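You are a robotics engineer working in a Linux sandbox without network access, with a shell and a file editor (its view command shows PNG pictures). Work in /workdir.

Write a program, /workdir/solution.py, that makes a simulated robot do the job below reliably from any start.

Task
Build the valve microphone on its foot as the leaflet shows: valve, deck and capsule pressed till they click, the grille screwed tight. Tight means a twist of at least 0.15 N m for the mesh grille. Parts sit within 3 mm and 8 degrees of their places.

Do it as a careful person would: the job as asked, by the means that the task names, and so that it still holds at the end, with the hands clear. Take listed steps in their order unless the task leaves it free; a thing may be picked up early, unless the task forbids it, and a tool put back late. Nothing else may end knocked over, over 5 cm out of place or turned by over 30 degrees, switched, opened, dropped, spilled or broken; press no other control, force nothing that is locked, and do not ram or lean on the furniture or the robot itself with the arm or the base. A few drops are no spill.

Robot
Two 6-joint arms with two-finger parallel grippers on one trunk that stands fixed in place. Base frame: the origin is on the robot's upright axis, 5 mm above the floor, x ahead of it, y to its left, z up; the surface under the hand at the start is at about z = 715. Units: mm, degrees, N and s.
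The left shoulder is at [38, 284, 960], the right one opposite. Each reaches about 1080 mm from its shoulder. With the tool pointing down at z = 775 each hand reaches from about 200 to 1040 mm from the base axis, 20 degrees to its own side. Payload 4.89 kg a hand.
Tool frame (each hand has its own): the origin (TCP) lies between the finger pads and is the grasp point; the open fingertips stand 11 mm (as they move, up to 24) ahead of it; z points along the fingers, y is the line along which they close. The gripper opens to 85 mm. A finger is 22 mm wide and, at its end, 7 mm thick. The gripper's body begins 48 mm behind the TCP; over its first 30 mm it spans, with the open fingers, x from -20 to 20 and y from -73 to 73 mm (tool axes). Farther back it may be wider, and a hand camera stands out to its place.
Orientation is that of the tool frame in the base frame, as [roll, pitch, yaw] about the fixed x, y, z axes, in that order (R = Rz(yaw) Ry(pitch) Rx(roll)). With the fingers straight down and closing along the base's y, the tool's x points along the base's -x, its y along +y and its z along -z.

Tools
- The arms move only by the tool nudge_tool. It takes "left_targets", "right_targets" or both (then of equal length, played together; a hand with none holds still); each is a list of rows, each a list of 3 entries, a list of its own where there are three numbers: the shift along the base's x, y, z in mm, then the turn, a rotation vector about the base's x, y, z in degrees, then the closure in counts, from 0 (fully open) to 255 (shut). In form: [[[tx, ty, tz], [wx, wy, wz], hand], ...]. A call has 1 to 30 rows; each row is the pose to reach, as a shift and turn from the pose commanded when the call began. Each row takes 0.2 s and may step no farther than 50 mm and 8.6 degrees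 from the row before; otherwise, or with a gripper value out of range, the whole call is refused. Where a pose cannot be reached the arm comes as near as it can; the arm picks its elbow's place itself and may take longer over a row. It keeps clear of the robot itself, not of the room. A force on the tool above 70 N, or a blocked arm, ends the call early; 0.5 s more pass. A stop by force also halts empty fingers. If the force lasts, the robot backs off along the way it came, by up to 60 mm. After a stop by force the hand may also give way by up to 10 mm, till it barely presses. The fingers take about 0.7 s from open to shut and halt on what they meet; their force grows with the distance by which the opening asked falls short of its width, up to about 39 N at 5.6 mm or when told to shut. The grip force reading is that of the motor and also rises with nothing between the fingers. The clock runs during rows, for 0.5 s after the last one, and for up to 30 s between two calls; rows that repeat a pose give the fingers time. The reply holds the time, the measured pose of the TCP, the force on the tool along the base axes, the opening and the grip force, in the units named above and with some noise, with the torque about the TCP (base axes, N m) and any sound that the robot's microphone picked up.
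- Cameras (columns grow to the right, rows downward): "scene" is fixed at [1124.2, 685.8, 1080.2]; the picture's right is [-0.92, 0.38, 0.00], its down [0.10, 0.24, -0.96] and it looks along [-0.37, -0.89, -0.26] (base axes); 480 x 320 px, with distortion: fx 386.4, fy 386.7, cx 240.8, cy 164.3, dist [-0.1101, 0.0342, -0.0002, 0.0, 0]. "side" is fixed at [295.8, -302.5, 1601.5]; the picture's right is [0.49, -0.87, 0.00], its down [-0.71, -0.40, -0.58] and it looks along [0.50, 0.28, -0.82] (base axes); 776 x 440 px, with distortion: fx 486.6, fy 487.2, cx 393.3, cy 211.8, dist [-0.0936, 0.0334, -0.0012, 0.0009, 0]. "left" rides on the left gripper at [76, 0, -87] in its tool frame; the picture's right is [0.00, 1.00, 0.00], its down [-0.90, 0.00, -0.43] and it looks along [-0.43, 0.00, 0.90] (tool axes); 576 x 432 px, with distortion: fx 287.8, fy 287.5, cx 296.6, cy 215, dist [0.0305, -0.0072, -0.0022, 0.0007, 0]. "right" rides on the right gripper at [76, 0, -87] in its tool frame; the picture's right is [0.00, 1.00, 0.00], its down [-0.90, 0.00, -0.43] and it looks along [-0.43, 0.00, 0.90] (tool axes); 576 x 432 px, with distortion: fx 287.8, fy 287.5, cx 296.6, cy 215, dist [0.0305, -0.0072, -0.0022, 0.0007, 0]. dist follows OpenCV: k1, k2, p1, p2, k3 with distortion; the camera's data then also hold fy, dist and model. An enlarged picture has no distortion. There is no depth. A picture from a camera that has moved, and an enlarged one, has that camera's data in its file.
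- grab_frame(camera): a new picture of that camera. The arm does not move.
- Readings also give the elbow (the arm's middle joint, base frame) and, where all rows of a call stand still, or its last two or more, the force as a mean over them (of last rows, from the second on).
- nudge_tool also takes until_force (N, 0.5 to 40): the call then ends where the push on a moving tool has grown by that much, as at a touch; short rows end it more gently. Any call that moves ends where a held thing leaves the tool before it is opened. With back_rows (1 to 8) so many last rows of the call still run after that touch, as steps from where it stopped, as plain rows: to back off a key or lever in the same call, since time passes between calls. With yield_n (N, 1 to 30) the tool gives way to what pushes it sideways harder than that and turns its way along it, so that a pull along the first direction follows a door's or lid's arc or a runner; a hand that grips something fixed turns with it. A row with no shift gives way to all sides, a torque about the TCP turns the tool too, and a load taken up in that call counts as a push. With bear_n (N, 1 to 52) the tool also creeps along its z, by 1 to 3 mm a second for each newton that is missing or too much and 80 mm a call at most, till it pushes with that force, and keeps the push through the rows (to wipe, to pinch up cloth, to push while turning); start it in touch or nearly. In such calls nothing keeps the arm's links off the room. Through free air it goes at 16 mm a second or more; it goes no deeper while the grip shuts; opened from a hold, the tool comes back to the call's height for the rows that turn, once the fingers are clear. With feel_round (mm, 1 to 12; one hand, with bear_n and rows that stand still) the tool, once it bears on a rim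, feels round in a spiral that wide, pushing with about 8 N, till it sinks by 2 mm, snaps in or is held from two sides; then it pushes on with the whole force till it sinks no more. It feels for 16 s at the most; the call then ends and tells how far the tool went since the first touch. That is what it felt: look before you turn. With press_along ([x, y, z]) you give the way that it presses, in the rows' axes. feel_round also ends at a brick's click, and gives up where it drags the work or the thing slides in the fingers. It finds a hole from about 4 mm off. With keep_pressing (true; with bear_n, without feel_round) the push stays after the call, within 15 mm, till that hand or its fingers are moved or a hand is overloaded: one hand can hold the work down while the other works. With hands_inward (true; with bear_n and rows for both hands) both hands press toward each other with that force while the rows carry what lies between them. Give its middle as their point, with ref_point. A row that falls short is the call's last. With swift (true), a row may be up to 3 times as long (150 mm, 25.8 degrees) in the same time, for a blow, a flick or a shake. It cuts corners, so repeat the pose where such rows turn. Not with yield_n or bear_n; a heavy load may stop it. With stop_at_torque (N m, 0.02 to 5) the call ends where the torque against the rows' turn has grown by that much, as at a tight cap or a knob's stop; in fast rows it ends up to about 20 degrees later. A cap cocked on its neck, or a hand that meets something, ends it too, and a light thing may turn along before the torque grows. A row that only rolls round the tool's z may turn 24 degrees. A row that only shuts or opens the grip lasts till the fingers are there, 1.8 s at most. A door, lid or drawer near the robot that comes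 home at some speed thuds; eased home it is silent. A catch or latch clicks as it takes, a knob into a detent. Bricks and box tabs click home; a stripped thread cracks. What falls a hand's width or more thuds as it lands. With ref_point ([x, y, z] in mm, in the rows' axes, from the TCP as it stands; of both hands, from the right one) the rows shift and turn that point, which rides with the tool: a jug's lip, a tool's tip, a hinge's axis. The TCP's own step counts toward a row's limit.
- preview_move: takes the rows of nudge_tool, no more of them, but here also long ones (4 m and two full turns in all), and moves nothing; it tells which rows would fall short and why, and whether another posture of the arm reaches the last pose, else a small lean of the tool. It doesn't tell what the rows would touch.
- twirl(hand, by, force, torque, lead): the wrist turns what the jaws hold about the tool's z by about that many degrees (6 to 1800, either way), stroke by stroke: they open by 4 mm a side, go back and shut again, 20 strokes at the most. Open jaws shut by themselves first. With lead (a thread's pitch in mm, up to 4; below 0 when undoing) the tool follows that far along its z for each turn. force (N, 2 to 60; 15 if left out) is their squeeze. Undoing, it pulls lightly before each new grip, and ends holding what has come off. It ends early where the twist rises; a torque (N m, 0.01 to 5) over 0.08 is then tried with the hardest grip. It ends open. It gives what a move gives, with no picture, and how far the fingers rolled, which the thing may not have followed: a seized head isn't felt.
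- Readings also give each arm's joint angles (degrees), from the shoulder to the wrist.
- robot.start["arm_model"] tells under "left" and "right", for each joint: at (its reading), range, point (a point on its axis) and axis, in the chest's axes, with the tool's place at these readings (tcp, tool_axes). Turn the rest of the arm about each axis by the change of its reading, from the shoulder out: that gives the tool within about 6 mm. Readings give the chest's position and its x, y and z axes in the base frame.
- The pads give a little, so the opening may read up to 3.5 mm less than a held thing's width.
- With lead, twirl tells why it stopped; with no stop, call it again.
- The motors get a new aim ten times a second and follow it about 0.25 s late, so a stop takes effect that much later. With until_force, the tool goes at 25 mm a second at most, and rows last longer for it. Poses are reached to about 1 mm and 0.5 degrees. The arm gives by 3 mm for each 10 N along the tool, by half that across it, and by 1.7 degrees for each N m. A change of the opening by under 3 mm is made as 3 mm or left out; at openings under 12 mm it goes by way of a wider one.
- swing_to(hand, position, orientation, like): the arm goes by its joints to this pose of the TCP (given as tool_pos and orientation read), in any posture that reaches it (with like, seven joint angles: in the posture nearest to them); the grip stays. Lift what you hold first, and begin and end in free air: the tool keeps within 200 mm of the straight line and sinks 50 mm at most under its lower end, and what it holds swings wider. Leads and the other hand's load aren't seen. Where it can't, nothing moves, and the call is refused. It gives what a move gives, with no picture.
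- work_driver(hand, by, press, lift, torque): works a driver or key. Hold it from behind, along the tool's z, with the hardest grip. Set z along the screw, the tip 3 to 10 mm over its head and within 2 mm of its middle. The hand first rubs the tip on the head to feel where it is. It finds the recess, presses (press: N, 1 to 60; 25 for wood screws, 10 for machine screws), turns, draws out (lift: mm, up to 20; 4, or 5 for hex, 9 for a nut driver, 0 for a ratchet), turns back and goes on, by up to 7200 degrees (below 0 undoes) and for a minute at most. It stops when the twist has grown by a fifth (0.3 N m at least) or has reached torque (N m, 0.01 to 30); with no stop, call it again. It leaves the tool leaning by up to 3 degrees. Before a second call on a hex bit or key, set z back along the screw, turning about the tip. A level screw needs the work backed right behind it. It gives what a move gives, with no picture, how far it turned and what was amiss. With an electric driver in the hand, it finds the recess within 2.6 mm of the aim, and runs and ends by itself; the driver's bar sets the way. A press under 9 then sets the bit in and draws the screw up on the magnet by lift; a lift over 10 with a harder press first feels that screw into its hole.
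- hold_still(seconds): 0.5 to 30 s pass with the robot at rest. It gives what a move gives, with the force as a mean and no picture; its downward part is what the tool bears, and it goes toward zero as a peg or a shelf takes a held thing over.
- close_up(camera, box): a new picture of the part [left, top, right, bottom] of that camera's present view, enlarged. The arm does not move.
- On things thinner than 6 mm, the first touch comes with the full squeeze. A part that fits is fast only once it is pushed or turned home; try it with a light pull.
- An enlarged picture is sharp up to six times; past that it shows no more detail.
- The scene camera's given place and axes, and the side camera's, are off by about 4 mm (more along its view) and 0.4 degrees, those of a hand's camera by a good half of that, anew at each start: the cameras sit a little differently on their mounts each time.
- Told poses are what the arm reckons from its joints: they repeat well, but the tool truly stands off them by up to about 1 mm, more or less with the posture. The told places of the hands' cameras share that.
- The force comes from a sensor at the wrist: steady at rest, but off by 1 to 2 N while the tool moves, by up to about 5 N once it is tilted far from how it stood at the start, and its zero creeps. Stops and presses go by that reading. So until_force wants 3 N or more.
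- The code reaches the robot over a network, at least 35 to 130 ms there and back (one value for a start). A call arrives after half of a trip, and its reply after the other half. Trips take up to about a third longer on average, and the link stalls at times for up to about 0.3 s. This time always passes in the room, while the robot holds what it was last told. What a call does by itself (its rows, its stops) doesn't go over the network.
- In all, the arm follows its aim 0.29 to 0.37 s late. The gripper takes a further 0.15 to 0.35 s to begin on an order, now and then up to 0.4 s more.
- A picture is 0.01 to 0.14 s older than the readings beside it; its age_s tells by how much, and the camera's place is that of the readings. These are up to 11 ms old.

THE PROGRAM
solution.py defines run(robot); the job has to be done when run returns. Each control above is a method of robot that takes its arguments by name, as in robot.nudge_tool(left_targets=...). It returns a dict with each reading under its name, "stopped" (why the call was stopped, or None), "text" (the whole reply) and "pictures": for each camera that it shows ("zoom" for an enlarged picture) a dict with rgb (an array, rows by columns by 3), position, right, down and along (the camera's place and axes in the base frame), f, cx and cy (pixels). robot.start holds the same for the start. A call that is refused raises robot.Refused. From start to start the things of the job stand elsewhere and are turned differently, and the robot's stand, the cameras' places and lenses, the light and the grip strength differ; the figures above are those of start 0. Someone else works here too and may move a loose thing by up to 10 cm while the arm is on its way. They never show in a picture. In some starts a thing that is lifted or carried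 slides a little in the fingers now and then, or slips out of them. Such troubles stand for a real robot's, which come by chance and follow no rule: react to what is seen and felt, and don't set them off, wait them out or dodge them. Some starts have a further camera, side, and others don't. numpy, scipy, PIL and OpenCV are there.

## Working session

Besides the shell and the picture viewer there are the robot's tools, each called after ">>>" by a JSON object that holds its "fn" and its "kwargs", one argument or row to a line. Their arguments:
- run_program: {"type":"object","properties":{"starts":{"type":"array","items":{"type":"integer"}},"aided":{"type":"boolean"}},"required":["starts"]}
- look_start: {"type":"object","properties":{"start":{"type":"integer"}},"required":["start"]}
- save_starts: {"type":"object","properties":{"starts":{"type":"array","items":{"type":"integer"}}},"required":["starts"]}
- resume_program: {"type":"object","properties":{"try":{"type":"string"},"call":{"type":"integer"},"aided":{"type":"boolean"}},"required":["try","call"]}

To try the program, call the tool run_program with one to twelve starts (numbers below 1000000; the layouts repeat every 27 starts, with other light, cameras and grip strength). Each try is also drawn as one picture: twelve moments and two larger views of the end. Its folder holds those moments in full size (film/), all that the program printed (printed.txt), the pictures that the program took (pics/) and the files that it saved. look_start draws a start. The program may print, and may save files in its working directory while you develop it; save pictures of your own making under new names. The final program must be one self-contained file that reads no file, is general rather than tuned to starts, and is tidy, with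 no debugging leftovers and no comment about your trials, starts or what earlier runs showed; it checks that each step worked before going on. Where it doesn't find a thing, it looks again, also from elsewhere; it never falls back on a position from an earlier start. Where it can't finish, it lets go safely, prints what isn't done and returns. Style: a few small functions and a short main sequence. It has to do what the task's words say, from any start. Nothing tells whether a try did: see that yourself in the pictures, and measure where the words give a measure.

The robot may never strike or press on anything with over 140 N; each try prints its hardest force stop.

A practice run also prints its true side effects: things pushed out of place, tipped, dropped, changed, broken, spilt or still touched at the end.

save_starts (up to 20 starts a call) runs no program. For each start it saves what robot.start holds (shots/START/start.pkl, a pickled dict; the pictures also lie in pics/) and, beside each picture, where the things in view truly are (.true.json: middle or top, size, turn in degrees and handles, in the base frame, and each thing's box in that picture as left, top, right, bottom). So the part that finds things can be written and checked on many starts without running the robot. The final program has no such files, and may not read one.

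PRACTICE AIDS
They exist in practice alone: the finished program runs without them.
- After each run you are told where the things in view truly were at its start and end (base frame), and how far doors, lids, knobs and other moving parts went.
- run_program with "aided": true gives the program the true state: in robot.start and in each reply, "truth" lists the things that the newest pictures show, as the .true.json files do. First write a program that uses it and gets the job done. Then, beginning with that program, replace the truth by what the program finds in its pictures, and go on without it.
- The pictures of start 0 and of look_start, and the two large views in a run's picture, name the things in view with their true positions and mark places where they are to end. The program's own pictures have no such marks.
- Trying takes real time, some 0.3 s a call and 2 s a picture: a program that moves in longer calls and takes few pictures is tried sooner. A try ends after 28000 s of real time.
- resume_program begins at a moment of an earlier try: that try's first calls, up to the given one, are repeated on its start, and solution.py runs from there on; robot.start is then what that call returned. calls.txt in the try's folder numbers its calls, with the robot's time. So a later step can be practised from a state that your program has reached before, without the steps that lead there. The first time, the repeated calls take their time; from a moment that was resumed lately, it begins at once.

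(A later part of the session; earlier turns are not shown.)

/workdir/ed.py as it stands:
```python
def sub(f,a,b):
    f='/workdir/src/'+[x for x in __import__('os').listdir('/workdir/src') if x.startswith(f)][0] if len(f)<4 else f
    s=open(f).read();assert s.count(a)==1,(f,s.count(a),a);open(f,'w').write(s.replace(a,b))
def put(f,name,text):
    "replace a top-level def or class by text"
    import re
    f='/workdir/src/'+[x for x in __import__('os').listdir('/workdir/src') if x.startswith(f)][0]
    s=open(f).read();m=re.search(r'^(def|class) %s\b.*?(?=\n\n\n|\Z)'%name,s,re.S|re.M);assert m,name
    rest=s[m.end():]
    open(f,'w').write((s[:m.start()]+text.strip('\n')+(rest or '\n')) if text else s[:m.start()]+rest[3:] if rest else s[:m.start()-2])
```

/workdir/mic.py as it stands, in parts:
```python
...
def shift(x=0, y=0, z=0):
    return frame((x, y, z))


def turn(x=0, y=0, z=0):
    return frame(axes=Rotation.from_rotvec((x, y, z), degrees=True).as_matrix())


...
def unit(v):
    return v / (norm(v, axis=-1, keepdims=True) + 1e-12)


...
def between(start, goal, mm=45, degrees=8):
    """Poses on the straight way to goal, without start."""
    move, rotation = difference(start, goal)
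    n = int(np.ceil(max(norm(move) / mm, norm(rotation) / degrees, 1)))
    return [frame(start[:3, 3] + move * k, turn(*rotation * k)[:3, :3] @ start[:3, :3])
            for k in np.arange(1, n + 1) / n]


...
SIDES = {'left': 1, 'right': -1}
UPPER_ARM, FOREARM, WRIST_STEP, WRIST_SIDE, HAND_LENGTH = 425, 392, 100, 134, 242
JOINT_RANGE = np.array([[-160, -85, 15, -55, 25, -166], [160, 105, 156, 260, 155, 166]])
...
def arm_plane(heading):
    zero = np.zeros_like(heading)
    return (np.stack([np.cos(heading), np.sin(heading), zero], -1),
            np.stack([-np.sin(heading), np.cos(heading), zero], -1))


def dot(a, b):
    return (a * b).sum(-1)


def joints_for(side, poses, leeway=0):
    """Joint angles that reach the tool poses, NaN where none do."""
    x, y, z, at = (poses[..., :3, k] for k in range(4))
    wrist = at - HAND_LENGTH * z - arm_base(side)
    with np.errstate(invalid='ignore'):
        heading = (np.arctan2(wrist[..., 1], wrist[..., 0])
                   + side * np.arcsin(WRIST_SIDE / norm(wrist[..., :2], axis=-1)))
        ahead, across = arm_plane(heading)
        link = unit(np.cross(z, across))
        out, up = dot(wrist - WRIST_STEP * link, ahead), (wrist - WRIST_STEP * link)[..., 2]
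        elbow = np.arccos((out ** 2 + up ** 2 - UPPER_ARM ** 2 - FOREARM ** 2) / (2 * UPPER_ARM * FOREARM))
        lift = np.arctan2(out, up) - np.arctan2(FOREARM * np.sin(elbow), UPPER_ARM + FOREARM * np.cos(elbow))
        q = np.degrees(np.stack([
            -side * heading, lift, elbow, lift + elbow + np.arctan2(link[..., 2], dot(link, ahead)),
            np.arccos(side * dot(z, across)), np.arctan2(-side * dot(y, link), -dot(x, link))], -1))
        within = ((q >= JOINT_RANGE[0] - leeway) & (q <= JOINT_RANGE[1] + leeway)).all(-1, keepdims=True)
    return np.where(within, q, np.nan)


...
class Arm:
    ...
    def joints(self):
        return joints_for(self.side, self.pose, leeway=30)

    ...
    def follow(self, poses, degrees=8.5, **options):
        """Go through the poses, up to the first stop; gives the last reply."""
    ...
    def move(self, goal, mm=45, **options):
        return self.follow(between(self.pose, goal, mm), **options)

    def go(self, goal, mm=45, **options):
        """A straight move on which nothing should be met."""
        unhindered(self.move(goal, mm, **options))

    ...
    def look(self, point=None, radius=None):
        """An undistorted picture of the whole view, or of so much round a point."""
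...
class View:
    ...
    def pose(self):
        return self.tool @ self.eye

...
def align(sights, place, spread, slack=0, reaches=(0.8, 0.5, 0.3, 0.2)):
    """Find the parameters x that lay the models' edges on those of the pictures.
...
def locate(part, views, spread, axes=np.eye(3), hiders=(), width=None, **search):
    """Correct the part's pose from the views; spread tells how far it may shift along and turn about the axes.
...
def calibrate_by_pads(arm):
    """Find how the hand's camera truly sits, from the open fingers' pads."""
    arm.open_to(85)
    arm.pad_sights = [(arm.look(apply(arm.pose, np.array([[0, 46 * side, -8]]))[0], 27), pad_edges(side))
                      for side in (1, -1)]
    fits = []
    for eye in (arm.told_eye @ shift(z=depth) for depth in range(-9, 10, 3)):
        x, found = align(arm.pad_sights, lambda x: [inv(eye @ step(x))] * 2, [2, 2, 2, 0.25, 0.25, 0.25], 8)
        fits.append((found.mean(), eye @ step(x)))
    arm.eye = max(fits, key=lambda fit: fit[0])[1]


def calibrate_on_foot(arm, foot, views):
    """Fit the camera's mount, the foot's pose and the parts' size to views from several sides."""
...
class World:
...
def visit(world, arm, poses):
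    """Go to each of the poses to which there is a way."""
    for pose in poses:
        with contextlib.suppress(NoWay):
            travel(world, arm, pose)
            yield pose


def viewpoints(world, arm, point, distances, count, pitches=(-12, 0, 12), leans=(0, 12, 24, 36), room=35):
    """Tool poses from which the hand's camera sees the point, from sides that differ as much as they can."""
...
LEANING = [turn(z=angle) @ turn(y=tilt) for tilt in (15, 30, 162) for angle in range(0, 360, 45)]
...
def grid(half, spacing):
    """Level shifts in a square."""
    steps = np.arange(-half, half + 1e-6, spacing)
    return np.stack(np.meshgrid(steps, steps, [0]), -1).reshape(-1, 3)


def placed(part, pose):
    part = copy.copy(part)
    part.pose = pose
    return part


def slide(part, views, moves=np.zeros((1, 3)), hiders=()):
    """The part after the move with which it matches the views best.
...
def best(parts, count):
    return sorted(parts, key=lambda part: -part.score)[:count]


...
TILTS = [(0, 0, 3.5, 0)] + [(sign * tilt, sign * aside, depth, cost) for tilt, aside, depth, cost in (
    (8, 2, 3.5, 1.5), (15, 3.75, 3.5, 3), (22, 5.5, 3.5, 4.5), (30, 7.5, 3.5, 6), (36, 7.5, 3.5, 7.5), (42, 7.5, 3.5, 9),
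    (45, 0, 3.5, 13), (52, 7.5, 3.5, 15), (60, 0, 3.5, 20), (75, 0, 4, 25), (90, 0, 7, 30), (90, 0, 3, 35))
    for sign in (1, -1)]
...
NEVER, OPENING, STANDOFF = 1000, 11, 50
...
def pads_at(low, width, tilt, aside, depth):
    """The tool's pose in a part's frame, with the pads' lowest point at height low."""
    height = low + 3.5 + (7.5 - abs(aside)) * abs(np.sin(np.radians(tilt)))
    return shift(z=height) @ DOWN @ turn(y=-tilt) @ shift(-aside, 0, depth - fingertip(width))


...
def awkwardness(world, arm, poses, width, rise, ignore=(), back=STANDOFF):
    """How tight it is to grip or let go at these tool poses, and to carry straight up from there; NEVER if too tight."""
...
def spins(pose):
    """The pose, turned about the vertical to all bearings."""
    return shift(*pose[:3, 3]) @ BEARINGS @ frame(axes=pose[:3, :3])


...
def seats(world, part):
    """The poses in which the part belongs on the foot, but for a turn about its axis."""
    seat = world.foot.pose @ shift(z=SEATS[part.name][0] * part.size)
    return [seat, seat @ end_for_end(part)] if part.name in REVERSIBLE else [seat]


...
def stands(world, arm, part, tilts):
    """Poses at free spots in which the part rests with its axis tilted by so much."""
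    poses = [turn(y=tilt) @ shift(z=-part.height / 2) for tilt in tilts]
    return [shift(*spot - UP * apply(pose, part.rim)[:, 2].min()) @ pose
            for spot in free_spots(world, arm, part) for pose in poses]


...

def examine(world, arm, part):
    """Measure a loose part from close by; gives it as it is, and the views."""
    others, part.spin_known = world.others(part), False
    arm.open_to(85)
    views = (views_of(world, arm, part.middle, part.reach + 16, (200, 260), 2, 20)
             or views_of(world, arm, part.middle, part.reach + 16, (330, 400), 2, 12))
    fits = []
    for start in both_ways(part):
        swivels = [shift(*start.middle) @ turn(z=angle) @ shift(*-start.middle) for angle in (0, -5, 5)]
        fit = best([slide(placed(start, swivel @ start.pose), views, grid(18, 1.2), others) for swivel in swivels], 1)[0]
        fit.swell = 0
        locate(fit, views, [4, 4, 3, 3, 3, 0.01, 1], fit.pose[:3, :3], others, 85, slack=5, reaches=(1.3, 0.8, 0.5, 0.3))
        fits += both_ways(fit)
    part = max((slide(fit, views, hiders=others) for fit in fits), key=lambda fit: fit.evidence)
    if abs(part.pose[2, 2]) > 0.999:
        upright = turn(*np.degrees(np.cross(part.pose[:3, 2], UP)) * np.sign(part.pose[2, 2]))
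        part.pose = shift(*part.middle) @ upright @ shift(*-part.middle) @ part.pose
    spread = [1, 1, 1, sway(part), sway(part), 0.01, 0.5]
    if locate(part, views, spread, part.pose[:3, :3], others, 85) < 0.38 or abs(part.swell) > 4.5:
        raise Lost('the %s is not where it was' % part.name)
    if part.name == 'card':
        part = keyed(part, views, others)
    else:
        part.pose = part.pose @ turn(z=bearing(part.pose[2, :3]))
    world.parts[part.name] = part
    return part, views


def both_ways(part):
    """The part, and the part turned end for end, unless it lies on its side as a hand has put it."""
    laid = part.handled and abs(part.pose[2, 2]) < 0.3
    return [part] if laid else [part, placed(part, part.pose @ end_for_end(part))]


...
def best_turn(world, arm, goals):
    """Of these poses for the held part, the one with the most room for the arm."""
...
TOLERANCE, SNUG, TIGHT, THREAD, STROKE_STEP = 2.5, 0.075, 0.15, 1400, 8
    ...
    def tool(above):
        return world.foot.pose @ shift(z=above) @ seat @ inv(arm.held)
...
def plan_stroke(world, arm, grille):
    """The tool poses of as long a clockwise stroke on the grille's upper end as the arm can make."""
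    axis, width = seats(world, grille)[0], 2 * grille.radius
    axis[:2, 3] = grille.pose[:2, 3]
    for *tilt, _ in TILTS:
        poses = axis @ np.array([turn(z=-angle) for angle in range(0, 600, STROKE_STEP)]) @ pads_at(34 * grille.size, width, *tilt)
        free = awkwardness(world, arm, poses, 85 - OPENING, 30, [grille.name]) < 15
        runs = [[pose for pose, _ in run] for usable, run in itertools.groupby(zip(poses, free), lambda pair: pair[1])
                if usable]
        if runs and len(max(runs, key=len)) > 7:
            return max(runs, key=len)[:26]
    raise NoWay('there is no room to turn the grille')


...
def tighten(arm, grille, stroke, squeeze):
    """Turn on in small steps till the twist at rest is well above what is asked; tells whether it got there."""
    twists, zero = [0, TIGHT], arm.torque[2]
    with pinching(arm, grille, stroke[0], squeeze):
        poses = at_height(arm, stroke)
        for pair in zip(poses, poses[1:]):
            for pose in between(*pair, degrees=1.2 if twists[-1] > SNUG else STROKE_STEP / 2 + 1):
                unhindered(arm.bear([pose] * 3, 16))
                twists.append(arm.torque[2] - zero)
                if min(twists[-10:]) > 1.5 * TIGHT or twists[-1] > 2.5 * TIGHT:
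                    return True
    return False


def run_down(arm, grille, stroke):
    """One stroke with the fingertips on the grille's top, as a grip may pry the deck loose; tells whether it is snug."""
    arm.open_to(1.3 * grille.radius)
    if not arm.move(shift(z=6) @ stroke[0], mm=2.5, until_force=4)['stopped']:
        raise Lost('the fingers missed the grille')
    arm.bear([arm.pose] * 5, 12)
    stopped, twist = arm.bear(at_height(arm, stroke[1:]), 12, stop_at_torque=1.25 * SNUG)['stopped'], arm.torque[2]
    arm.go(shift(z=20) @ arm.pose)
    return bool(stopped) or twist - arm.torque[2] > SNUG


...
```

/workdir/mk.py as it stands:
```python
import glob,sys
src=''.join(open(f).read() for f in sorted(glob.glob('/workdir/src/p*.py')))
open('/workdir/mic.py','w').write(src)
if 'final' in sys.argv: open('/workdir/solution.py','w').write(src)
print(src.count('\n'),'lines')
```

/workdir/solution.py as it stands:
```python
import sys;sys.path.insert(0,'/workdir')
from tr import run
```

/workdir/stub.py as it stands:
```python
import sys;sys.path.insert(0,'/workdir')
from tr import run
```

View /workdir/v/m1.png

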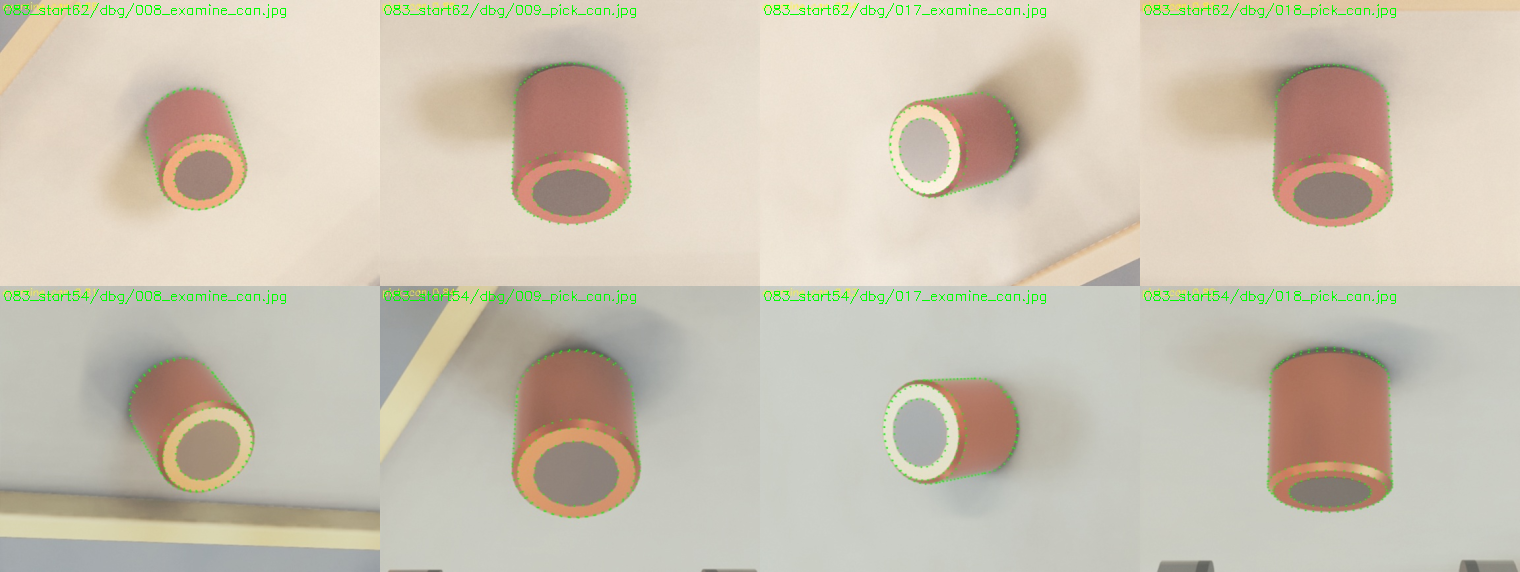

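```bash
cd /workdir && cat > e6.py <<'EOF'
from ed import *
sub('p1','''    with np.errstate(invalid='ignore'):
        heading = (np.arctan2(wrist[..., 1], wrist[..., 0])
                   + side * np.arcsin(WRIST_SIDE / norm(wrist[..., :2], axis=-1)))
        ahead, across = arm_plane(heading)
        link = unit(np.cross(z, across))
        out, up = dot(wrist - WRIST_STEP * link, ahead), (wrist - WRIST_STEP * link)[..., 2]
        elbow = np.arccos((out ** 2 + up ** 2 - UPPER_ARM ** 2 - FOREARM ** 2) / (2 * UPPER_ARM * FOREARM))
        lift = np.arctan2(out, up) - np.arctan2(FOREARM * np.sin(elbow), UPPER_ARM + FOREARM * np.cos(elbow))
        q = np.degrees(np.stack([
            -side * heading, lift, elbow, lift + elbow + np.arctan2(link[..., 2], dot(link, ahead)),
            np.arccos(side * dot(z, across)), np.arctan2(-side * dot(y, link), -dot(x, link))], -1))
        within = ((q >= JOINT_RANGE[0] - leeway) & (q <= JOINT_RANGE[1] + leeway)).all(-1, keepdims=True)
    return np.where(within, q, np.nan)
''','''    aside = WRIST_SIDE / norm(wrist[..., :2], axis=-1)
    heading = np.arctan2(wrist[..., 1], wrist[..., 0]) + side * np.arcsin(np.where(aside < 1, aside, np.nan))
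    ahead, across = arm_plane(heading)
    link = unit(np.cross(z, across))
    out, up = dot(wrist - WRIST_STEP * link, ahead), (wrist - WRIST_STEP * link)[..., 2]
    stretch = (out ** 2 + up ** 2 - UPPER_ARM ** 2 - FOREARM ** 2) / (2 * UPPER_ARM * FOREARM)
    elbow = np.arccos(np.clip(stretch, -1, 1))
    lift = np.arctan2(out, up) - np.arctan2(FOREARM * np.sin(elbow), UPPER_ARM + FOREARM * np.cos(elbow))
    q = np.degrees(np.stack([
        -side * heading, lift, elbow, lift + elbow + np.arctan2(link[..., 2], dot(link, ahead)),
        np.arccos(np.clip(side * dot(z, across), -1, 1)), np.arctan2(-side * dot(y, link), -dot(x, link))], -1))
    within = ((q >= JOINT_RANGE[0] - leeway) & (q <= JOINT_RANGE[1] + leeway)).all(-1, keepdims=True)
    return np.where(within, q, np.nan)
''')
sub('p1',"joints_for(self.side, self.pose, leeway=30)","joints_for(self.side, self.pose, leeway=360)")
sub('p9',"    arm.go(shift(z=20) @ arm.pose)\n    return bool","    arm.move(shift(z=20) @ arm.pose)\n    return bool")
sub('p9',"min(twists[-10:]) > 1.5 * TIGHT or twists[-1] > 2.5 * TIGHT","min(twists[-7:]) > 1.6 * TIGHT or twists[-1] > 2.4 * TIGHT")
EOF
python3 e6.py; python3 mk.py; awk 'length>120{print FILENAME":"FNR": "$0}' src/*.py; python3 -m pyflakes mic.py 2>&1 | head
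```

```text
1811 lines
src/p3_fit.py:180:     x, found = align(sights, place, [1, 1, 1, 0.3, 0.3, 0.3, 3, 3, 3, 0.1, 0.1, 3, 2], reaches=(1.5, 1, 0.6, 0.4, 0.3, 0.3))
src/p6_find.py:110:     cocked = [slide(placed(part, seat @ middle @ lean @ inv(middle)), views, around, [world.foot]) for lean in LEANING[:8]]
src/p7_survey.py:65:     return [arm.look(point, radius) for _ in visit(world, arm, viewpoints(world, arm, point, distances, count, room=room))]
src/p8_grasp.py:20:     (8, 2, 3.5, 1.5), (15, 3.75, 3.5, 3), (22, 5.5, 3.5, 4.5), (30, 7.5, 3.5, 6), (36, 7.5, 3.5, 7.5), (42, 7.5, 3.5, 9),
src/p8_grasp.py:54:     """How tight it is to grip or let go at these tool poses, and to carry straight up from there; NEVER if too tight."""
src/p8_grasp.py:111:     return np.min([awkwardness(world, world.builder, poses @ end @ turn(z=spin) @ pads_at(low, 2 * radius, tilt, 0, 3.5),
src/p9_job.py:14:         fit = best([slide(placed(start, swivel @ start.pose), views, grid(18, 1.2), others) for swivel in swivels], 1)[0]
src/p9_job.py:16:         locate(fit, views, [4, 4, 3, 3, 3, 0.01, 1], fit.pose[:3, :3], others, 85, slack=5, reaches=(1.3, 0.8, 0.5, 0.3))
src/p9_job.py:137:             goal = best_turn(world, arm, np.vstack([spins(stand) for stand in stands(world, arm, part, tilts)]) @ pads_level)
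src/p9_job.py:250:             arm.move(shift(z=tool(-12)[2, 3] - arm.pose[2, 3]) @ arm.pose, mm=2.5, until_force=17 if name == 'valve' else 9)
src/p9_job.py:282:     offsets = [inv(seat @ shift(z=part.height / 2)) @ part.pose @ shift(z=part.height / 2) for seat in seats(world, part)]
src/p9_job.py:287:     """Tell whether a part on the foot stands at most so far above its seat; if it seems not to, look from more sides."""
src/p9_job.py:336:         poses = axis @ np.array([turn(z=-angle) for angle in range(0, 600, STROKE_STEP)]) @ pads_at(34 * grille.size, width, *tilt)
src/p9_job.py:387:     """One stroke with the fingertips on the grille's top, as a grip may pry the deck loose; tells whether it is snug."""
python3.13: No module named pyflakes
```

```bash
cd /workdir && cat > e7.py <<'EOF'
from ed import *
sub('p1','''        return self.follow(between(self.pose, goal, mm), **options)
''','''        """A straight move, as far as the arm reaches."""
        poses = np.array(between(self.pose, goal, mm))
        poses = poses[~np.isnan(joints_for(self.side, poses, leeway=10)).any(1)]
        return self.follow(list(poses) or [self.pose], **options)
''')
sub('p3','''    x, found = align(sights, place, [1, 1, 1, 0.3, 0.3, 0.3, 3, 3, 3, 0.1, 0.1, 3, 2], reaches=(1.5, 1, 0.6, 0.4, 0.3, 0.3))
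''','''    spread = [1, 1, 1, 0.3, 0.3, 0.3, 3, 3, 3, 0.1, 0.1, 3, 2]
    x, found = align(sights, place, spread, reaches=(1.5, 1, 0.6, 0.4, 0.3, 0.3))
''')
sub('p6','''    cocked = [slide(placed(part, seat @ middle @ lean @ inv(middle)), views, around, [world.foot]) for lean in LEANING[:8]]
''','''    cocked = [slide(placed(part, seat @ middle @ lean @ inv(middle)), views, around, [world.foot])
              for lean in LEANING[:8]]
''')
sub('p7','''    return [arm.look(point, radius) for _ in visit(world, arm, viewpoints(world, arm, point, distances, count, room=room))]
''','''    poses = viewpoints(world, arm, point, distances, count, room=room)
    return [arm.look(point, radius) for _ in visit(world, arm, poses)]
''')
sub('p8','''(36, 7.5, 3.5, 7.5), (42, 7.5, 3.5, 9),
    (45, 0, 3.5, 13), (52, 7.5, 3.5, 15), (60, 0, 3.5, 20), (75, 0, 4, 25), (90, 0, 7, 30), (90, 0, 3, 35))
    for sign in (1, -1)]''','''(36, 7.5, 3.5, 7.5),
    (42, 7.5, 3.5, 9), (45, 0, 3.5, 13), (52, 7.5, 3.5, 15), (60, 0, 3.5, 20), (75, 0, 4, 25),
    (90, 0, 7, 30), (90, 0, 3, 35)) for sign in (1, -1)]''')
sub('p8','"""How tight it is to grip or let go at these tool poses, and to carry straight up from there; NEVER if too tight."""','"""How tight it is to grip or let go at these tool poses, and to rise from there; NEVER if too tight."""')
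sub('p8','''    return np.min([awkwardness(world, world.builder, poses @ end @ turn(z=spin) @ pads_at(low, 2 * radius, tilt, 0, 3.5),
                               2 * radius, 45, [part.name, *SIDES])
                   for end in ends for spin in (0, 180) for tilt in (45, -45)], 0).clip(0, 100)
''','''    holds = [end @ turn(z=spin) @ pads_at(low, 2 * radius, tilt, 0, 3.5)
             for end in ends for spin in (0, 180) for tilt in (45, -45)]
    return np.min([awkwardness(world, world.builder, poses @ hold, 2 * radius, 45, [part.name, *SIDES])
                   for hold in holds], 0).clip(0, 100)
''')
sub('p9','''    fits = []
    for start in both_ways(part):
        swivels = [shift(*start.middle) @ turn(z=angle) @ shift(*-start.middle) for angle in (0, -5, 5)]
        fit = best([slide(placed(start, swivel @ start.pose), views, grid(18, 1.2), others) for swivel in swivels], 1)[0]
        fit.swell = 0
        locate(fit, views, [4, 4, 3, 3, 3, 0.01, 1], fit.pose[:3, :3], others, 85, slack=5, reaches=(1.3, 0.8, 0.5, 0.3))
        fits += both_ways(fit)
''','''    fits = [way for start in both_ways(part) for way in both_ways(fit_nearby(start, views, others))]
''')
sub('p9','''def examine(world, arm, part):''','''def fit_nearby(part, views, others):
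    """The part as the views show it, at most two centimetres from where it was thought to be."""
    poses = [shift(*part.middle) @ turn(z=angle) @ shift(*-part.middle) @ part.pose for angle in (0, -5, 5)]
    fit = best([slide(placed(part, pose), views, grid(18, 1.2), others) for pose in poses], 1)[0]
    fit.swell = 0
    locate(fit, views, [4, 4, 3, 3, 3, 0.01, 1], fit.pose[:3, :3], others, 85, slack=5, reaches=(1.3, 0.8, 0.5, 0.3))
    return fit


def examine(world, arm, part):''')
sub('p9','''            goal = best_turn(world, arm, np.vstack([spins(stand) for stand in stands(world, arm, part, tilts)]) @ pads_level)
''','''            goals = np.vstack([spins(stand) for stand in stands(world, arm, part, tilts)])
            goal = best_turn(world, arm, goals @ pads_level)
''')
sub('p9','''            arm.move(shift(z=tool(-12)[2, 3] - arm.pose[2, 3]) @ arm.pose, mm=2.5, until_force=17 if name == 'valve' else 9)
''','''            deeper = shift(z=(tool(-12) - arm.pose)[2, 3]) @ arm.pose
            arm.move(deeper, mm=2.5, until_force=17 if name == 'valve' else 9)
''')
sub('p9','''    offsets = [inv(seat @ shift(z=part.height / 2)) @ part.pose @ shift(z=part.height / 2) for seat in seats(world, part)]
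''','''    middle = shift(z=part.height / 2)
    offsets = [inv(seat @ middle) @ part.pose @ middle for seat in seats(world, part)]
''')
sub('p9','"""Tell whether a part on the foot stands at most so far above its seat; if it seems not to, look from more sides."""','"""Tell whether a part on the foot stands at most so far above its seat; in doubt, look from more sides."""')
sub('p9','''    for *tilt, _ in TILTS:
        poses = axis @ np.array([turn(z=-angle) for angle in range(0, 600, STROKE_STEP)]) @ pads_at(34 * grille.size, width, *tilt)
''','''    turns = np.array([turn(z=-angle) for angle in range(0, 600, STROKE_STEP)])
    for *tilt, _ in TILTS:
        poses = axis @ turns @ pads_at(34 * grille.size, width, *tilt)
''')
sub('p9','''"""One stroke with the fingertips on the grille's top, as a grip may pry the deck loose; tells whether it is snug."""''','''"""One stroke with the fingertips on top, since a grip may pry the deck loose; tells whether it is snug."""''')
sub('p9','''    return (top - ''','''    return (top - ''') if 0 else None
EOF
python3 e7.py; python3 mk.py; awk 'length>120{print FILENAME":"FNR": "$0}' src/*.py; python3 -c "import mic"; cp stub.py solution.py
```

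```text
1825 lines
```

>>> {"fn": "run_program", "kwargs": {
  "starts": [56,58,59,60,61,63,67,69,70,71]
}}

```text
start 56: the program ran to its end; ended at 1501 s after 872 calls; force stops 0; side effects: none; picture: runs/084_start56/film.png
truly, at the start (base frame, mm): transformer can middle [950.0, 402.0, 727.0], turned 89.0 degrees; round circuit card middle [825.0, 444.0, 731.0], turned 58.0 degrees; trim ring middle [659.0, 118.0, 733.0], turned 88.0 degrees; body tube middle [797.0, -22.0, 757.0], turned -81.0 degrees; foam windscreen middle [869.0, 133.0, 754.0], turned -94.0 degrees; miniature valve middle [773.0, 329.0, 750.0], turned -94.0 degrees; capsule deck middle [636.0, 278.0, 725.0], turned -41.0 degrees; microphone capsule middle [954.0, 306.0, 726.0], turned -149.0 degrees; mesh grille middle [713.0, -22.0, 741.0], turned -88.0 degrees; microphone foot middle [767.0, 225.0, 792.0], turned -94.0 degrees; capsule holder middle [876.0, 323.0, 734.0], turned -94.0 degrees
truly, at the end (base frame, mm): transformer can middle [768.0, 219.0, 787.0], turned -138.0 degrees; round circuit card middle [768.0, 218.0, 804.0], turned 46.0 degrees; trim ring middle [767.0, 219.0, 775.0], turned 171.0 degrees; body tube middle [766.0, 220.0, 821.0], turned -67.0 degrees; foam windscreen middle [870.0, 133.0, 754.0], turned -94.0 degrees; miniature valve middle [769.0, 217.0, 821.0], turned 171.0 degrees; capsule deck middle [618.0, 203.0, 739.0], turned -73.0 degrees; microphone capsule middle [628.0, 206.0, 739.0], turned -75.0 degrees; mesh grille middle [643.0, 210.0, 739.0], turned -71.0 degrees; microphone foot middle [768.0, 219.0, 792.0], turned -134.0 degrees; microphone job board middle [793.0, 223.0, 723.0], turned -94.0 degrees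; capsule holder middle [877.0, 323.0, 734.0], turned -94.0 degrees; microphone leaflet middle [1120.0, 288.0, 850.0], turned -99.0 degrees; yellow duster middle [928.0, -107.0, 734.0], its own corners [[923.0, -201.0, 718.0], [915.0, -95.0, 718.0], [1001.0, -15.0, 718.0], [988.0, -192.0, 718.0]], 30% lying open
Mishap: the fingers missed the grille
Mishap: the grille cannot be gripped where it seems to be
Mishap: the foot was not found again
Mishap: the grille cannot be gripped where it seems to be
Mishap: the grille is nowhere to be seen
Mishap: the foot was not found again
EXC RuntimeError('too many mishaps')
built 7 t 1500.7 real 2032 tube@370 gril@401 MB 384

start 58: the program ran to its end; ended at 890 s after 518 calls; force stops 0; side effects: none; picture: runs/084_start58/film.png
truly, at the start (base frame, mm): transformer can middle [959.0, -488.0, 733.0], turned -7.0 degrees; round circuit card middle [796.0, -172.0, 729.0], turned 115.0 degrees; trim ring middle [684.0, -398.0, 740.0], turned 102.0 degrees; body tube middle [548.0, -258.0, 765.0], turned -103.0 degrees; foam windscreen middle [639.0, -167.0, 749.0], turned 94.0 degrees; miniature valve middle [915.0, -320.0, 757.0], turned 174.0 degrees; capsule deck middle [1023.0, -261.0, 744.0], turned 25.0 degrees; microphone capsule middle [989.0, -411.0, 744.0], turned -7.0 degrees; mesh grille middle [613.0, -351.0, 760.0], turned 111.0 degrees; coiled lead middle [376.0, -654.0, 1132.0], turned -96.0 degrees; yellow duster middle [466.0, -454.0, 740.0], its own corners [[373.0, -445.0, 723.0], [479.0, -441.0, 723.0], [555.0, -530.0, 723.0], [379.0, -510.0, 723.0]], 30% lying open
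truly, at the end (base frame, mm): transformer can middle [805.0, -309.0, 797.0], turned 82.0 degrees; round circuit card middle [805.0, -309.0, 815.0], turned 173.0 degrees; trim ring middle [805.0, -309.0, 785.0], turned 169.0 degrees; body tube middle [804.0, -310.0, 833.0], turned -104.0 degrees; foam windscreen middle [805.0, -309.0, 917.0], turned 96.0 degrees; miniature valve middle [805.0, -309.0, 834.0], turned 155.0 degrees; capsule deck middle [805.0, -309.0, 875.0], turned -6.0 degrees; microphone capsule middle [805.0, -309.0, 887.0], turned -8.0 degrees; mesh grille middle [805.0, -309.0, 902.0], turned 93.0 degrees; coiled lead middle [376.0, -654.0, 1132.0], turned -96.0 degrees; yellow duster middle [466.0, -454.0, 740.0], its own corners [[373.0, -445.0, 723.0], [479.0, -441.0, 723.0], [555.0, -530.0, 723.0], [379.0, -510.0, 723.0]], 30% lying open
built 9 t 890.3 real 1112 gril@390 foam@485 MB 247

start 59: the program ran to its end; ended at 951 s after 513 calls; force stops 0; side effects: none; picture: runs/084_start59/film.png
truly, at the start (base frame, mm): transformer can middle [925.0, 124.0, 736.0], turned -77.0 degrees; round circuit card middle [1081.0, 325.0, 728.0], turned -33.0 degrees; trim ring middle [660.0, 278.0, 718.0], turned 33.0 degrees; body tube middle [783.0, 117.0, 765.0], turned -102.0 degrees; foam windscreen middle [876.0, 98.0, 750.0], turned -136.0 degrees; miniature valve middle [940.0, 305.0, 747.0], turned -136.0 degrees; capsule deck middle [821.0, 336.0, 729.0], turned -111.0 degrees; microphone capsule middle [1020.0, 452.0, 723.0], turned -102.0 degrees; mesh grille middle [656.0, 76.0, 737.0], turned 121.0 degrees; coiled lead middle [858.0, -320.0, 1124.0], turned -46.0 degrees; yellow duster middle [761.0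, -122.0, 731.0], its own corners [[695.0, -188.0, 714.0], [760.0, -104.0, 714.0], [877.0, -102.0, 714.0], [749.0, -225.0, 715.0]], 30% lying open
truly, at the end (base frame, mm): transformer can middle [864.0, 231.0, 784.0], turned -58.0 degrees; round circuit card middle [864.0, 231.0, 801.0], turned 44.0 degrees; trim ring middle [865.0, 231.0, 772.0], turned 7.0 degrees; body tube middle [864.0, 231.0, 817.0], turned -103.0 degrees; foam windscreen middle [863.0, 231.0, 896.0], turned 138.0 degrees; miniature valve middle [864.0, 231.0, 819.0], turned 161.0 degrees; capsule deck middle [864.0, 231.0, 857.0], turned -136.0 degrees; microphone capsule middle [864.0, 231.0, 868.0], turned -111.0 degrees; mesh grille middle [864.0, 231.0, 882.0], turned -146.0 degrees
built 9 t 950.5 real 1262 gril@387 foam@476 MB 258

start 60: the program ran to its end; ended at 1046 s after 591 calls; force stops 0; side effects: none; picture: runs/084_start60/film.png
truly, at the start (base frame, mm): transformer can middle [966.0, -173.0, 752.0], turned -83.0 degrees; round circuit card middle [962.0, -222.0, 749.0], turned -167.0 degrees; trim ring middle [498.0, -75.0, 734.0], turned -8.0 degrees; body tube middle [620.0, -146.0, 782.0], turned 153.0 degrees; foam windscreen middle [672.0, -38.0, 767.0], turned 104.0 degrees; miniature valve middle [910.0, -92.0, 764.0], turned 177.0 degrees; capsule deck middle [890.0, 43.0, 738.0], turned -170.0 degrees; microphone capsule middle [832.0, -189.0, 751.0], turned 1.0 degrees; mesh grille middle [548.0, -17.0, 753.0], turned 85.0 degrees; coiled lead middle [390.0, -450.0, 1139.0], turned -93.0 degrees; yellow duster middle [471.0, -245.0, 747.0], its own corners [[377.0, -241.0, 730.0], [483.0, -232.0, 730.0], [563.0, -318.0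, 730.0], [386.0, -306.0, 730.0]], 30% lying open
truly, at the end (base frame, mm): transformer can middle [803.0, -87.0, 801.0], turned -49.0 degrees; round circuit card middle [803.0, -87.0, 818.0], turned 176.0 degrees; trim ring middle [803.0, -87.0, 789.0], turned -14.0 degrees; body tube middle [803.0, -86.0, 835.0], turned 165.0 degrees; foam windscreen middle [803.0, -87.0, 914.0], turned 62.0 degrees; miniature valve middle [803.0, -87.0, 836.0], turned -156.0 degrees; capsule deck middle [803.0, -87.0, 875.0], turned 176.0 degrees; microphone capsule middle [803.0, -87.0, 886.0], turned 1.0 degrees; mesh grille middle [803.0, -87.0, 900.0], turned 153.0 degrees; coiled lead middle [390.0, -450.0, 1139.0], turned -93.0 degrees
built 9 t 1046.4 real 1310 gril@404 foam@550 MB 248

start 61: the program ran to its end; ended at 955 s after 596 calls; force stops 0; side effects: none; picture: runs/084_start61/film.png
truly, at the start (base frame, mm): transformer can middle [757.0, 416.0, 731.0], turned -156.0 degrees; round circuit card middle [937.0, 545.0, 727.0], turned -47.0 degrees; trim ring middle [639.0, 235.0, 734.0], turned 94.0 degrees; body tube middle [766.0, 122.0, 774.0], turned 159.0 degrees; foam windscreen middle [856.0, 158.0, 758.0], turned -132.0 degrees; miniature valve middle [901.0, 371.0, 755.0], turned -132.0 degrees; capsule deck middle [1038.0, 304.0, 741.0], turned 82.0 degrees; microphone capsule middle [950.0, 129.0, 729.0], turned -111.0 degrees; mesh grille middle [654.0, 97.0, 745.0], turned 176.0 degrees; yellow duster middle [753.0, -68.0, 737.0], its own corners [[692.0, -138.0, 720.0], [750.0, -50.0, 720.0], [867.0, -40.0, 720.0], [748.0, -172.0, 720.0]], 30% lying open; coiled lead middle [863.0, -258.0, 1130.0], turned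 -42.0 degrees
truly, at the end (base frame, mm): transformer can middle [832.0, 293.0, 794.0], turned -76.0 degrees; round circuit card middle [832.0, 292.0, 812.0], turned 49.0 degrees; trim ring middle [832.0, 292.0, 782.0], turned 3.0 degrees; body tube middle [832.0, 292.0, 829.0], turned 160.0 degrees; foam windscreen middle [832.0, 293.0, 913.0], turned -152.0 degrees; miniature valve middle [832.0, 292.0, 831.0], turned -155.0 degrees; capsule deck middle [832.0, 292.0, 871.0], turned 47.0 degrees; microphone capsule middle [832.0, 292.0, 883.0], turned -105.0 degrees; mesh grille middle [832.0, 292.0, 898.0], turned -32.0 degrees; coiled lead middle [863.0, -258.0, 1130.0], turned -42.0 degrees
Mishap: the card has been moved
built 9 t 954.6 real 1215 gril@468 foam@560 MB 278

start 63: the program ran to its end; ended at 1986 s after 1000 calls; force stops 0; side effects: none; picture: runs/084_start63/film.png
truly, at the start (base frame, mm): transformer can middle [970.0, -68.0, 733.0], turned -158.0 degrees; round circuit card middle [642.0, -23.0, 717.0], turned -133.0 degrees; trim ring middle [621.0, -397.0, 715.0], turned -156.0 degrees; body tube middle [648.0, -274.0, 761.0], turned 172.0 degrees; foam windscreen middle [755.0, -263.0, 747.0], turned -132.0 degrees; miniature valve middle [806.0, -53.0, 743.0], turned -132.0 degrees; capsule deck middle [834.0, -171.0, 731.0], turned -117.0 degrees; microphone capsule middle [941.0, 24.0, 720.0], turned -170.0 degrees; mesh grille middle [557.0, -132.0, 734.0], turned 24.0 degrees; yellow duster middle [657.0, -491.0, 728.0], its own corners [[596.0, -562.0, 711.0], [654.0, -473.0, 711.0], [771.0, -463.0, 711.0], [652.0, -595.0, 711.0]], 30% lying open; microphone foot middle [736.0, -131.0,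 784.0], turned -132.0 degrees; coiled lead middle [768.0, -681.0, 1121.0], turned -42.0 degrees; microphone job board middle [754.0, -148.0, 717.0], turned -132.0 degrees
truly, at the end (base frame, mm): transformer can middle [737.0, -132.0, 779.0], turned 81.0 degrees; round circuit card middle [738.0, -133.0, 796.0], turned 73.0 degrees; trim ring middle [737.0, -132.0, 768.0], turned 87.0 degrees; body tube middle [736.0, -131.0, 813.0], turned -12.0 degrees; foam windscreen middle [754.0, -263.0, 747.0], turned -132.0 degrees; miniature valve middle [738.0, -133.0, 813.0], turned 101.0 degrees; capsule deck middle [731.0, -127.0, 854.0], turned -116.0 degrees; microphone capsule middle [726.0, -124.0, 862.0], turned 127.0 degrees; mesh grille middle [561.0, -21.0, 733.0], turned -51.0 degrees; microphone foot middle [737.0, -132.0, 784.0], turned 73.0 degrees; microphone job board middle [753.0, -147.0, 717.0], turned -132.0 degrees; capsule holder middle [877.0, -117.0, 727.0], turned -132.0 degrees; microphone leaflet middle [1054.0, -313.0, 843.0], turned -132.0 degrees
Mishap: the deck came loose under the grille
Mishap: the deck came loose under the grille
Mishap: the deck came loose under the grille
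Mishap: the deck came loose under the grille
EXC RuntimeError('too many mishaps')
built 7 t 1986.0 real 2862 tube@371 gril@400 MB 286

start 67: the program ran to its end; ended at 1121 s after 704 calls; force stops 0; side effects: none; picture: runs/084_start67/film.png
truly, at the start (base frame, mm): transformer can middle [858.0, 97.0, 730.0], turned -150.0 degrees; round circuit card middle [970.0, -69.0, 738.0], turned 140.0 degrees; trim ring middle [611.0, -159.0, 736.0], turned 126.0 degrees; body tube middle [589.0, -281.0, 761.0], turned 71.0 degrees; foam windscreen middle [755.0, -256.0, 757.0], turned -132.0 degrees; miniature valve middle [865.0, -47.0, 753.0], turned -137.0 degrees; capsule deck middle [932.0, 48.0, 736.0], turned 90.0 degrees; microphone capsule middle [861.0, 12.0, 741.0], turned 16.0 degrees; mesh grille middle [652.0, -244.0, 756.0], turned 137.0 degrees; yellow duster middle [677.0, -467.0, 737.0], its own corners [[609.0, -531.0, 721.0], [675.0, -449.0, 721.0], [792.0, -450.0, 721.0], [662.0, -570.0, 721.0]], 30% lying open; coiled lead middle [768.0, -667.0, 1130.0], turned -47.0 degrees
truly, at the end (base frame, mm): transformer can middle [791.0, -117.0, 791.0], turned -124.0 degrees; round circuit card middle [791.0, -117.0, 809.0], turned -136.0 degrees; trim ring middle [790.0, -116.0, 779.0], turned 145.0 degrees; body tube middle [790.0, -116.0, 825.0], turned 76.0 degrees; foam windscreen middle [790.0, -117.0, 906.0], turned -135.0 degrees; miniature valve middle [791.0, -117.0, 827.0], turned -48.0 degrees; capsule deck middle [791.0, -116.0, 866.0], turned 44.0 degrees; microphone capsule middle [791.0, -116.0, 877.0], turned 14.0 degrees; mesh grille middle [791.0, -116.0, 891.0], turned 152.0 degrees; coiled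 lead middle [768.0, -667.0, 1130.0], turned -47.0 degrees
Mishap: the card has been moved
Mishap: the foam slipped out of the fingers
built 9 t 1120.7 real 1378 gril@489 foam@569 MB 296

start 69: the program ran to its end; ended at 853 s after 483 calls; force stops 0; side effects: none; picture: runs/084_start69/film.png
truly, at the start (base frame, mm): transformer can middle [958.0, 145.0, 733.0], turned -88.0 degrees; round circuit card middle [1062.0, 258.0, 729.0], turned -164.0 degrees; trim ring middle [630.0, 281.0, 716.0], turned -57.0 degrees; body tube middle [808.0, 107.0, 763.0], turned -23.0 degrees; foam windscreen middle [690.0, -8.0, 736.0], turned -140.0 degrees; miniature valve middle [913.0, 306.0, 744.0], turned -135.0 degrees; capsule deck middle [785.0, 369.0, 720.0], turned 124.0 degrees; microphone capsule middle [770.0, 296.0, 732.0], turned 34.0 degrees; mesh grille middle [611.0, 114.0, 741.0], turned 63.0 degrees; coiled lead middle [832.0, -322.0, 1121.0], turned -45.0 degrees; yellow duster middle [735.0, -125.0, 729.0], its own corners [[669.0, -191.0, 712.0], [733.0, -107.0, 712.0], [850.0, -105.0, 712.0], [723.0, -228.0, 712.0]], 30% lying open
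truly, at the end (base frame, mm): transformer can middle [837.0, 230.0, 782.0], turned -23.0 degrees; round circuit card middle [837.0, 229.0, 799.0], turned -136.0 degrees; trim ring middle [837.0, 229.0, 770.0], turned -89.0 degrees; body tube middle [837.0, 230.0, 815.0], turned -25.0 degrees; foam windscreen middle [837.0, 229.0, 894.0], turned -139.0 degrees; miniature valve middle [837.0, 229.0, 817.0], turned -29.0 degrees; capsule deck middle [837.0, 229.0, 855.0], turned 44.0 degrees; microphone capsule middle [837.0, 229.0, 866.0], turned 37.0 degrees; mesh grille middle [837.0, 229.0, 880.0], turned -13.0 degrees
built 9 t 852.8 real 1020 gril@368 foam@448 MB 251

start 70: the program ran to its end; ended at 836 s after 594 calls; force stops 0; side effects: none; picture: runs/084_start70/film.png
truly, at the start (base frame, mm): transformer can middle [966.0, -395.0, 751.0], turned -92.0 degrees; round circuit card middle [1040.0, -278.0, 735.0], turned -41.0 degrees; trim ring middle [640.0, -114.0, 733.0], turned 122.0 degrees; body tube middle [551.0, -308.0, 751.0], turned -93.0 degrees; foam windscreen middle [683.0, -360.0, 765.0], turned -173.0 degrees; miniature valve middle [910.0, -257.0, 762.0], turned 177.0 degrees; capsule deck middle [852.0, -129.0, 737.0], turned -121.0 degrees; microphone capsule middle [1043.0, -151.0, 738.0], turned -12.0 degrees; mesh grille middle [572.0, -222.0, 753.0], turned 169.0 degrees; coiled lead middle [397.0, -620.0, 1138.0], turned -93.0 degrees; yellow duster middle [477.0, -415.0, 746.0], its own corners [[383.0, -411.0, 729.0], [489.0, -402.0, 729.0], [569.0, -487.0, 729.0], [392.0, -476.0, 729.0]], 30% lying open
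truly, at the end (base frame, mm): transformer can middle [807.0, -251.0, 799.0], turned -16.0 degrees; round circuit card middle [807.0, -251.0, 817.0], turned -3.0 degrees; trim ring middle [640.0, -114.0, 733.0], turned 122.0 degrees; body tube middle [551.0, -308.0, 751.0], turned -93.0 degrees; foam windscreen middle [683.0, -360.0, 765.0], turned -173.0 degrees; miniature valve middle [807.0, -251.0, 835.0], turned -150.0 degrees; capsule deck middle [807.0, -251.0, 873.0], turned 176.0 degrees; microphone capsule middle [1051.0, -47.0, 738.0], turned -95.0 degrees; mesh grille middle [572.0, -222.0, 753.0], turned 169.0 degrees; microphone foot middle [807.0, -251.0, 805.0], turned 177.0 degrees; microphone job board middle [806.0, -277.0, 734.0], turned 177.0 degrees
Mishap: the fingers missed the capsule
Mishap: the capsule cannot be gripped where it seems to be
Mishap: the capsule cannot be gripped where it seems to be
Mishap: the capsule cannot be gripped where it seems to be
EXC RuntimeError('too many mishaps')
built 4 t 834.4 real 1090 deck@230 caps@263 MB 290

start 71: the program ran to its end; ended at 1010 s after 662 calls; force stops 0; side effects: none; picture: runs/084_start71/film.png
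truly, at the start (base frame, mm): transformer can middle [847.0, -113.0, 736.0], turned 112.0 degrees; round circuit card middle [948.0, 11.0, 731.0], turned 96.0 degrees; trim ring middle [613.0, -91.0, 729.0], turned 14.0 degrees; body tube middle [598.0, -281.0, 756.0], turned -73.0 degrees; foam windscreen middle [740.0, -201.0, 752.0], turned -154.0 degrees; miniature valve middle [815.0, 20.0, 748.0], turned -128.0 degrees; capsule deck middle [931.0, 110.0, 721.0], turned -156.0 degrees; microphone capsule middle [845.0, 173.0, 722.0], turned -80.0 degrees; mesh grille middle [656.0, -174.0, 751.0], turned -35.0 degrees; yellow duster middle [697.0, -422.0, 729.0], its own corners [[640.0, -497.0, 712.0], [693.0, -405.0, 712.0], [809.0, -388.0, 712.0], [699.0, -527.0, 712.0]], 30% lying open; microphone foot middle [753.0, -59.0, 795.0], turned -128.0 degrees; microphone job board middle [773.0, -74.0, 718.0], turned -128.0 degrees; coiled lead middle [820.0, -605.0, 1121.0], turned -38.0 degrees
truly, at the end (base frame, mm): transformer can middle [754.0, -59.0, 789.0], turned 73.0 degrees; round circuit card middle [754.0, -59.0, 808.0], turned 52.0 degrees; trim ring middle [754.0, -59.0, 776.0], turned 9.0 degrees; body tube middle [754.0, -59.0, 826.0], turned -75.0 degrees; foam windscreen middle [754.0, -58.0, 913.0], turned -162.0 degrees; miniature valve middle [754.0, -59.0, 828.0], turned -67.0 degrees; capsule deck middle [754.0, -59.0, 870.0], turned -129.0 degrees; microphone capsule middle [754.0, -59.0, 882.0], turned -77.0 degrees; mesh grille middle [754.0, -59.0, 897.0], turned 145.0 degrees; coiled lead middle [820.0, -605.0, 1121.0], turned -38.0 degrees
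Mishap: the fingers missed the can
Mishap: the foam slipped out of the fingers
built 9 t 1010.4 real 1301 gril@460 foam@534 MB 301
```

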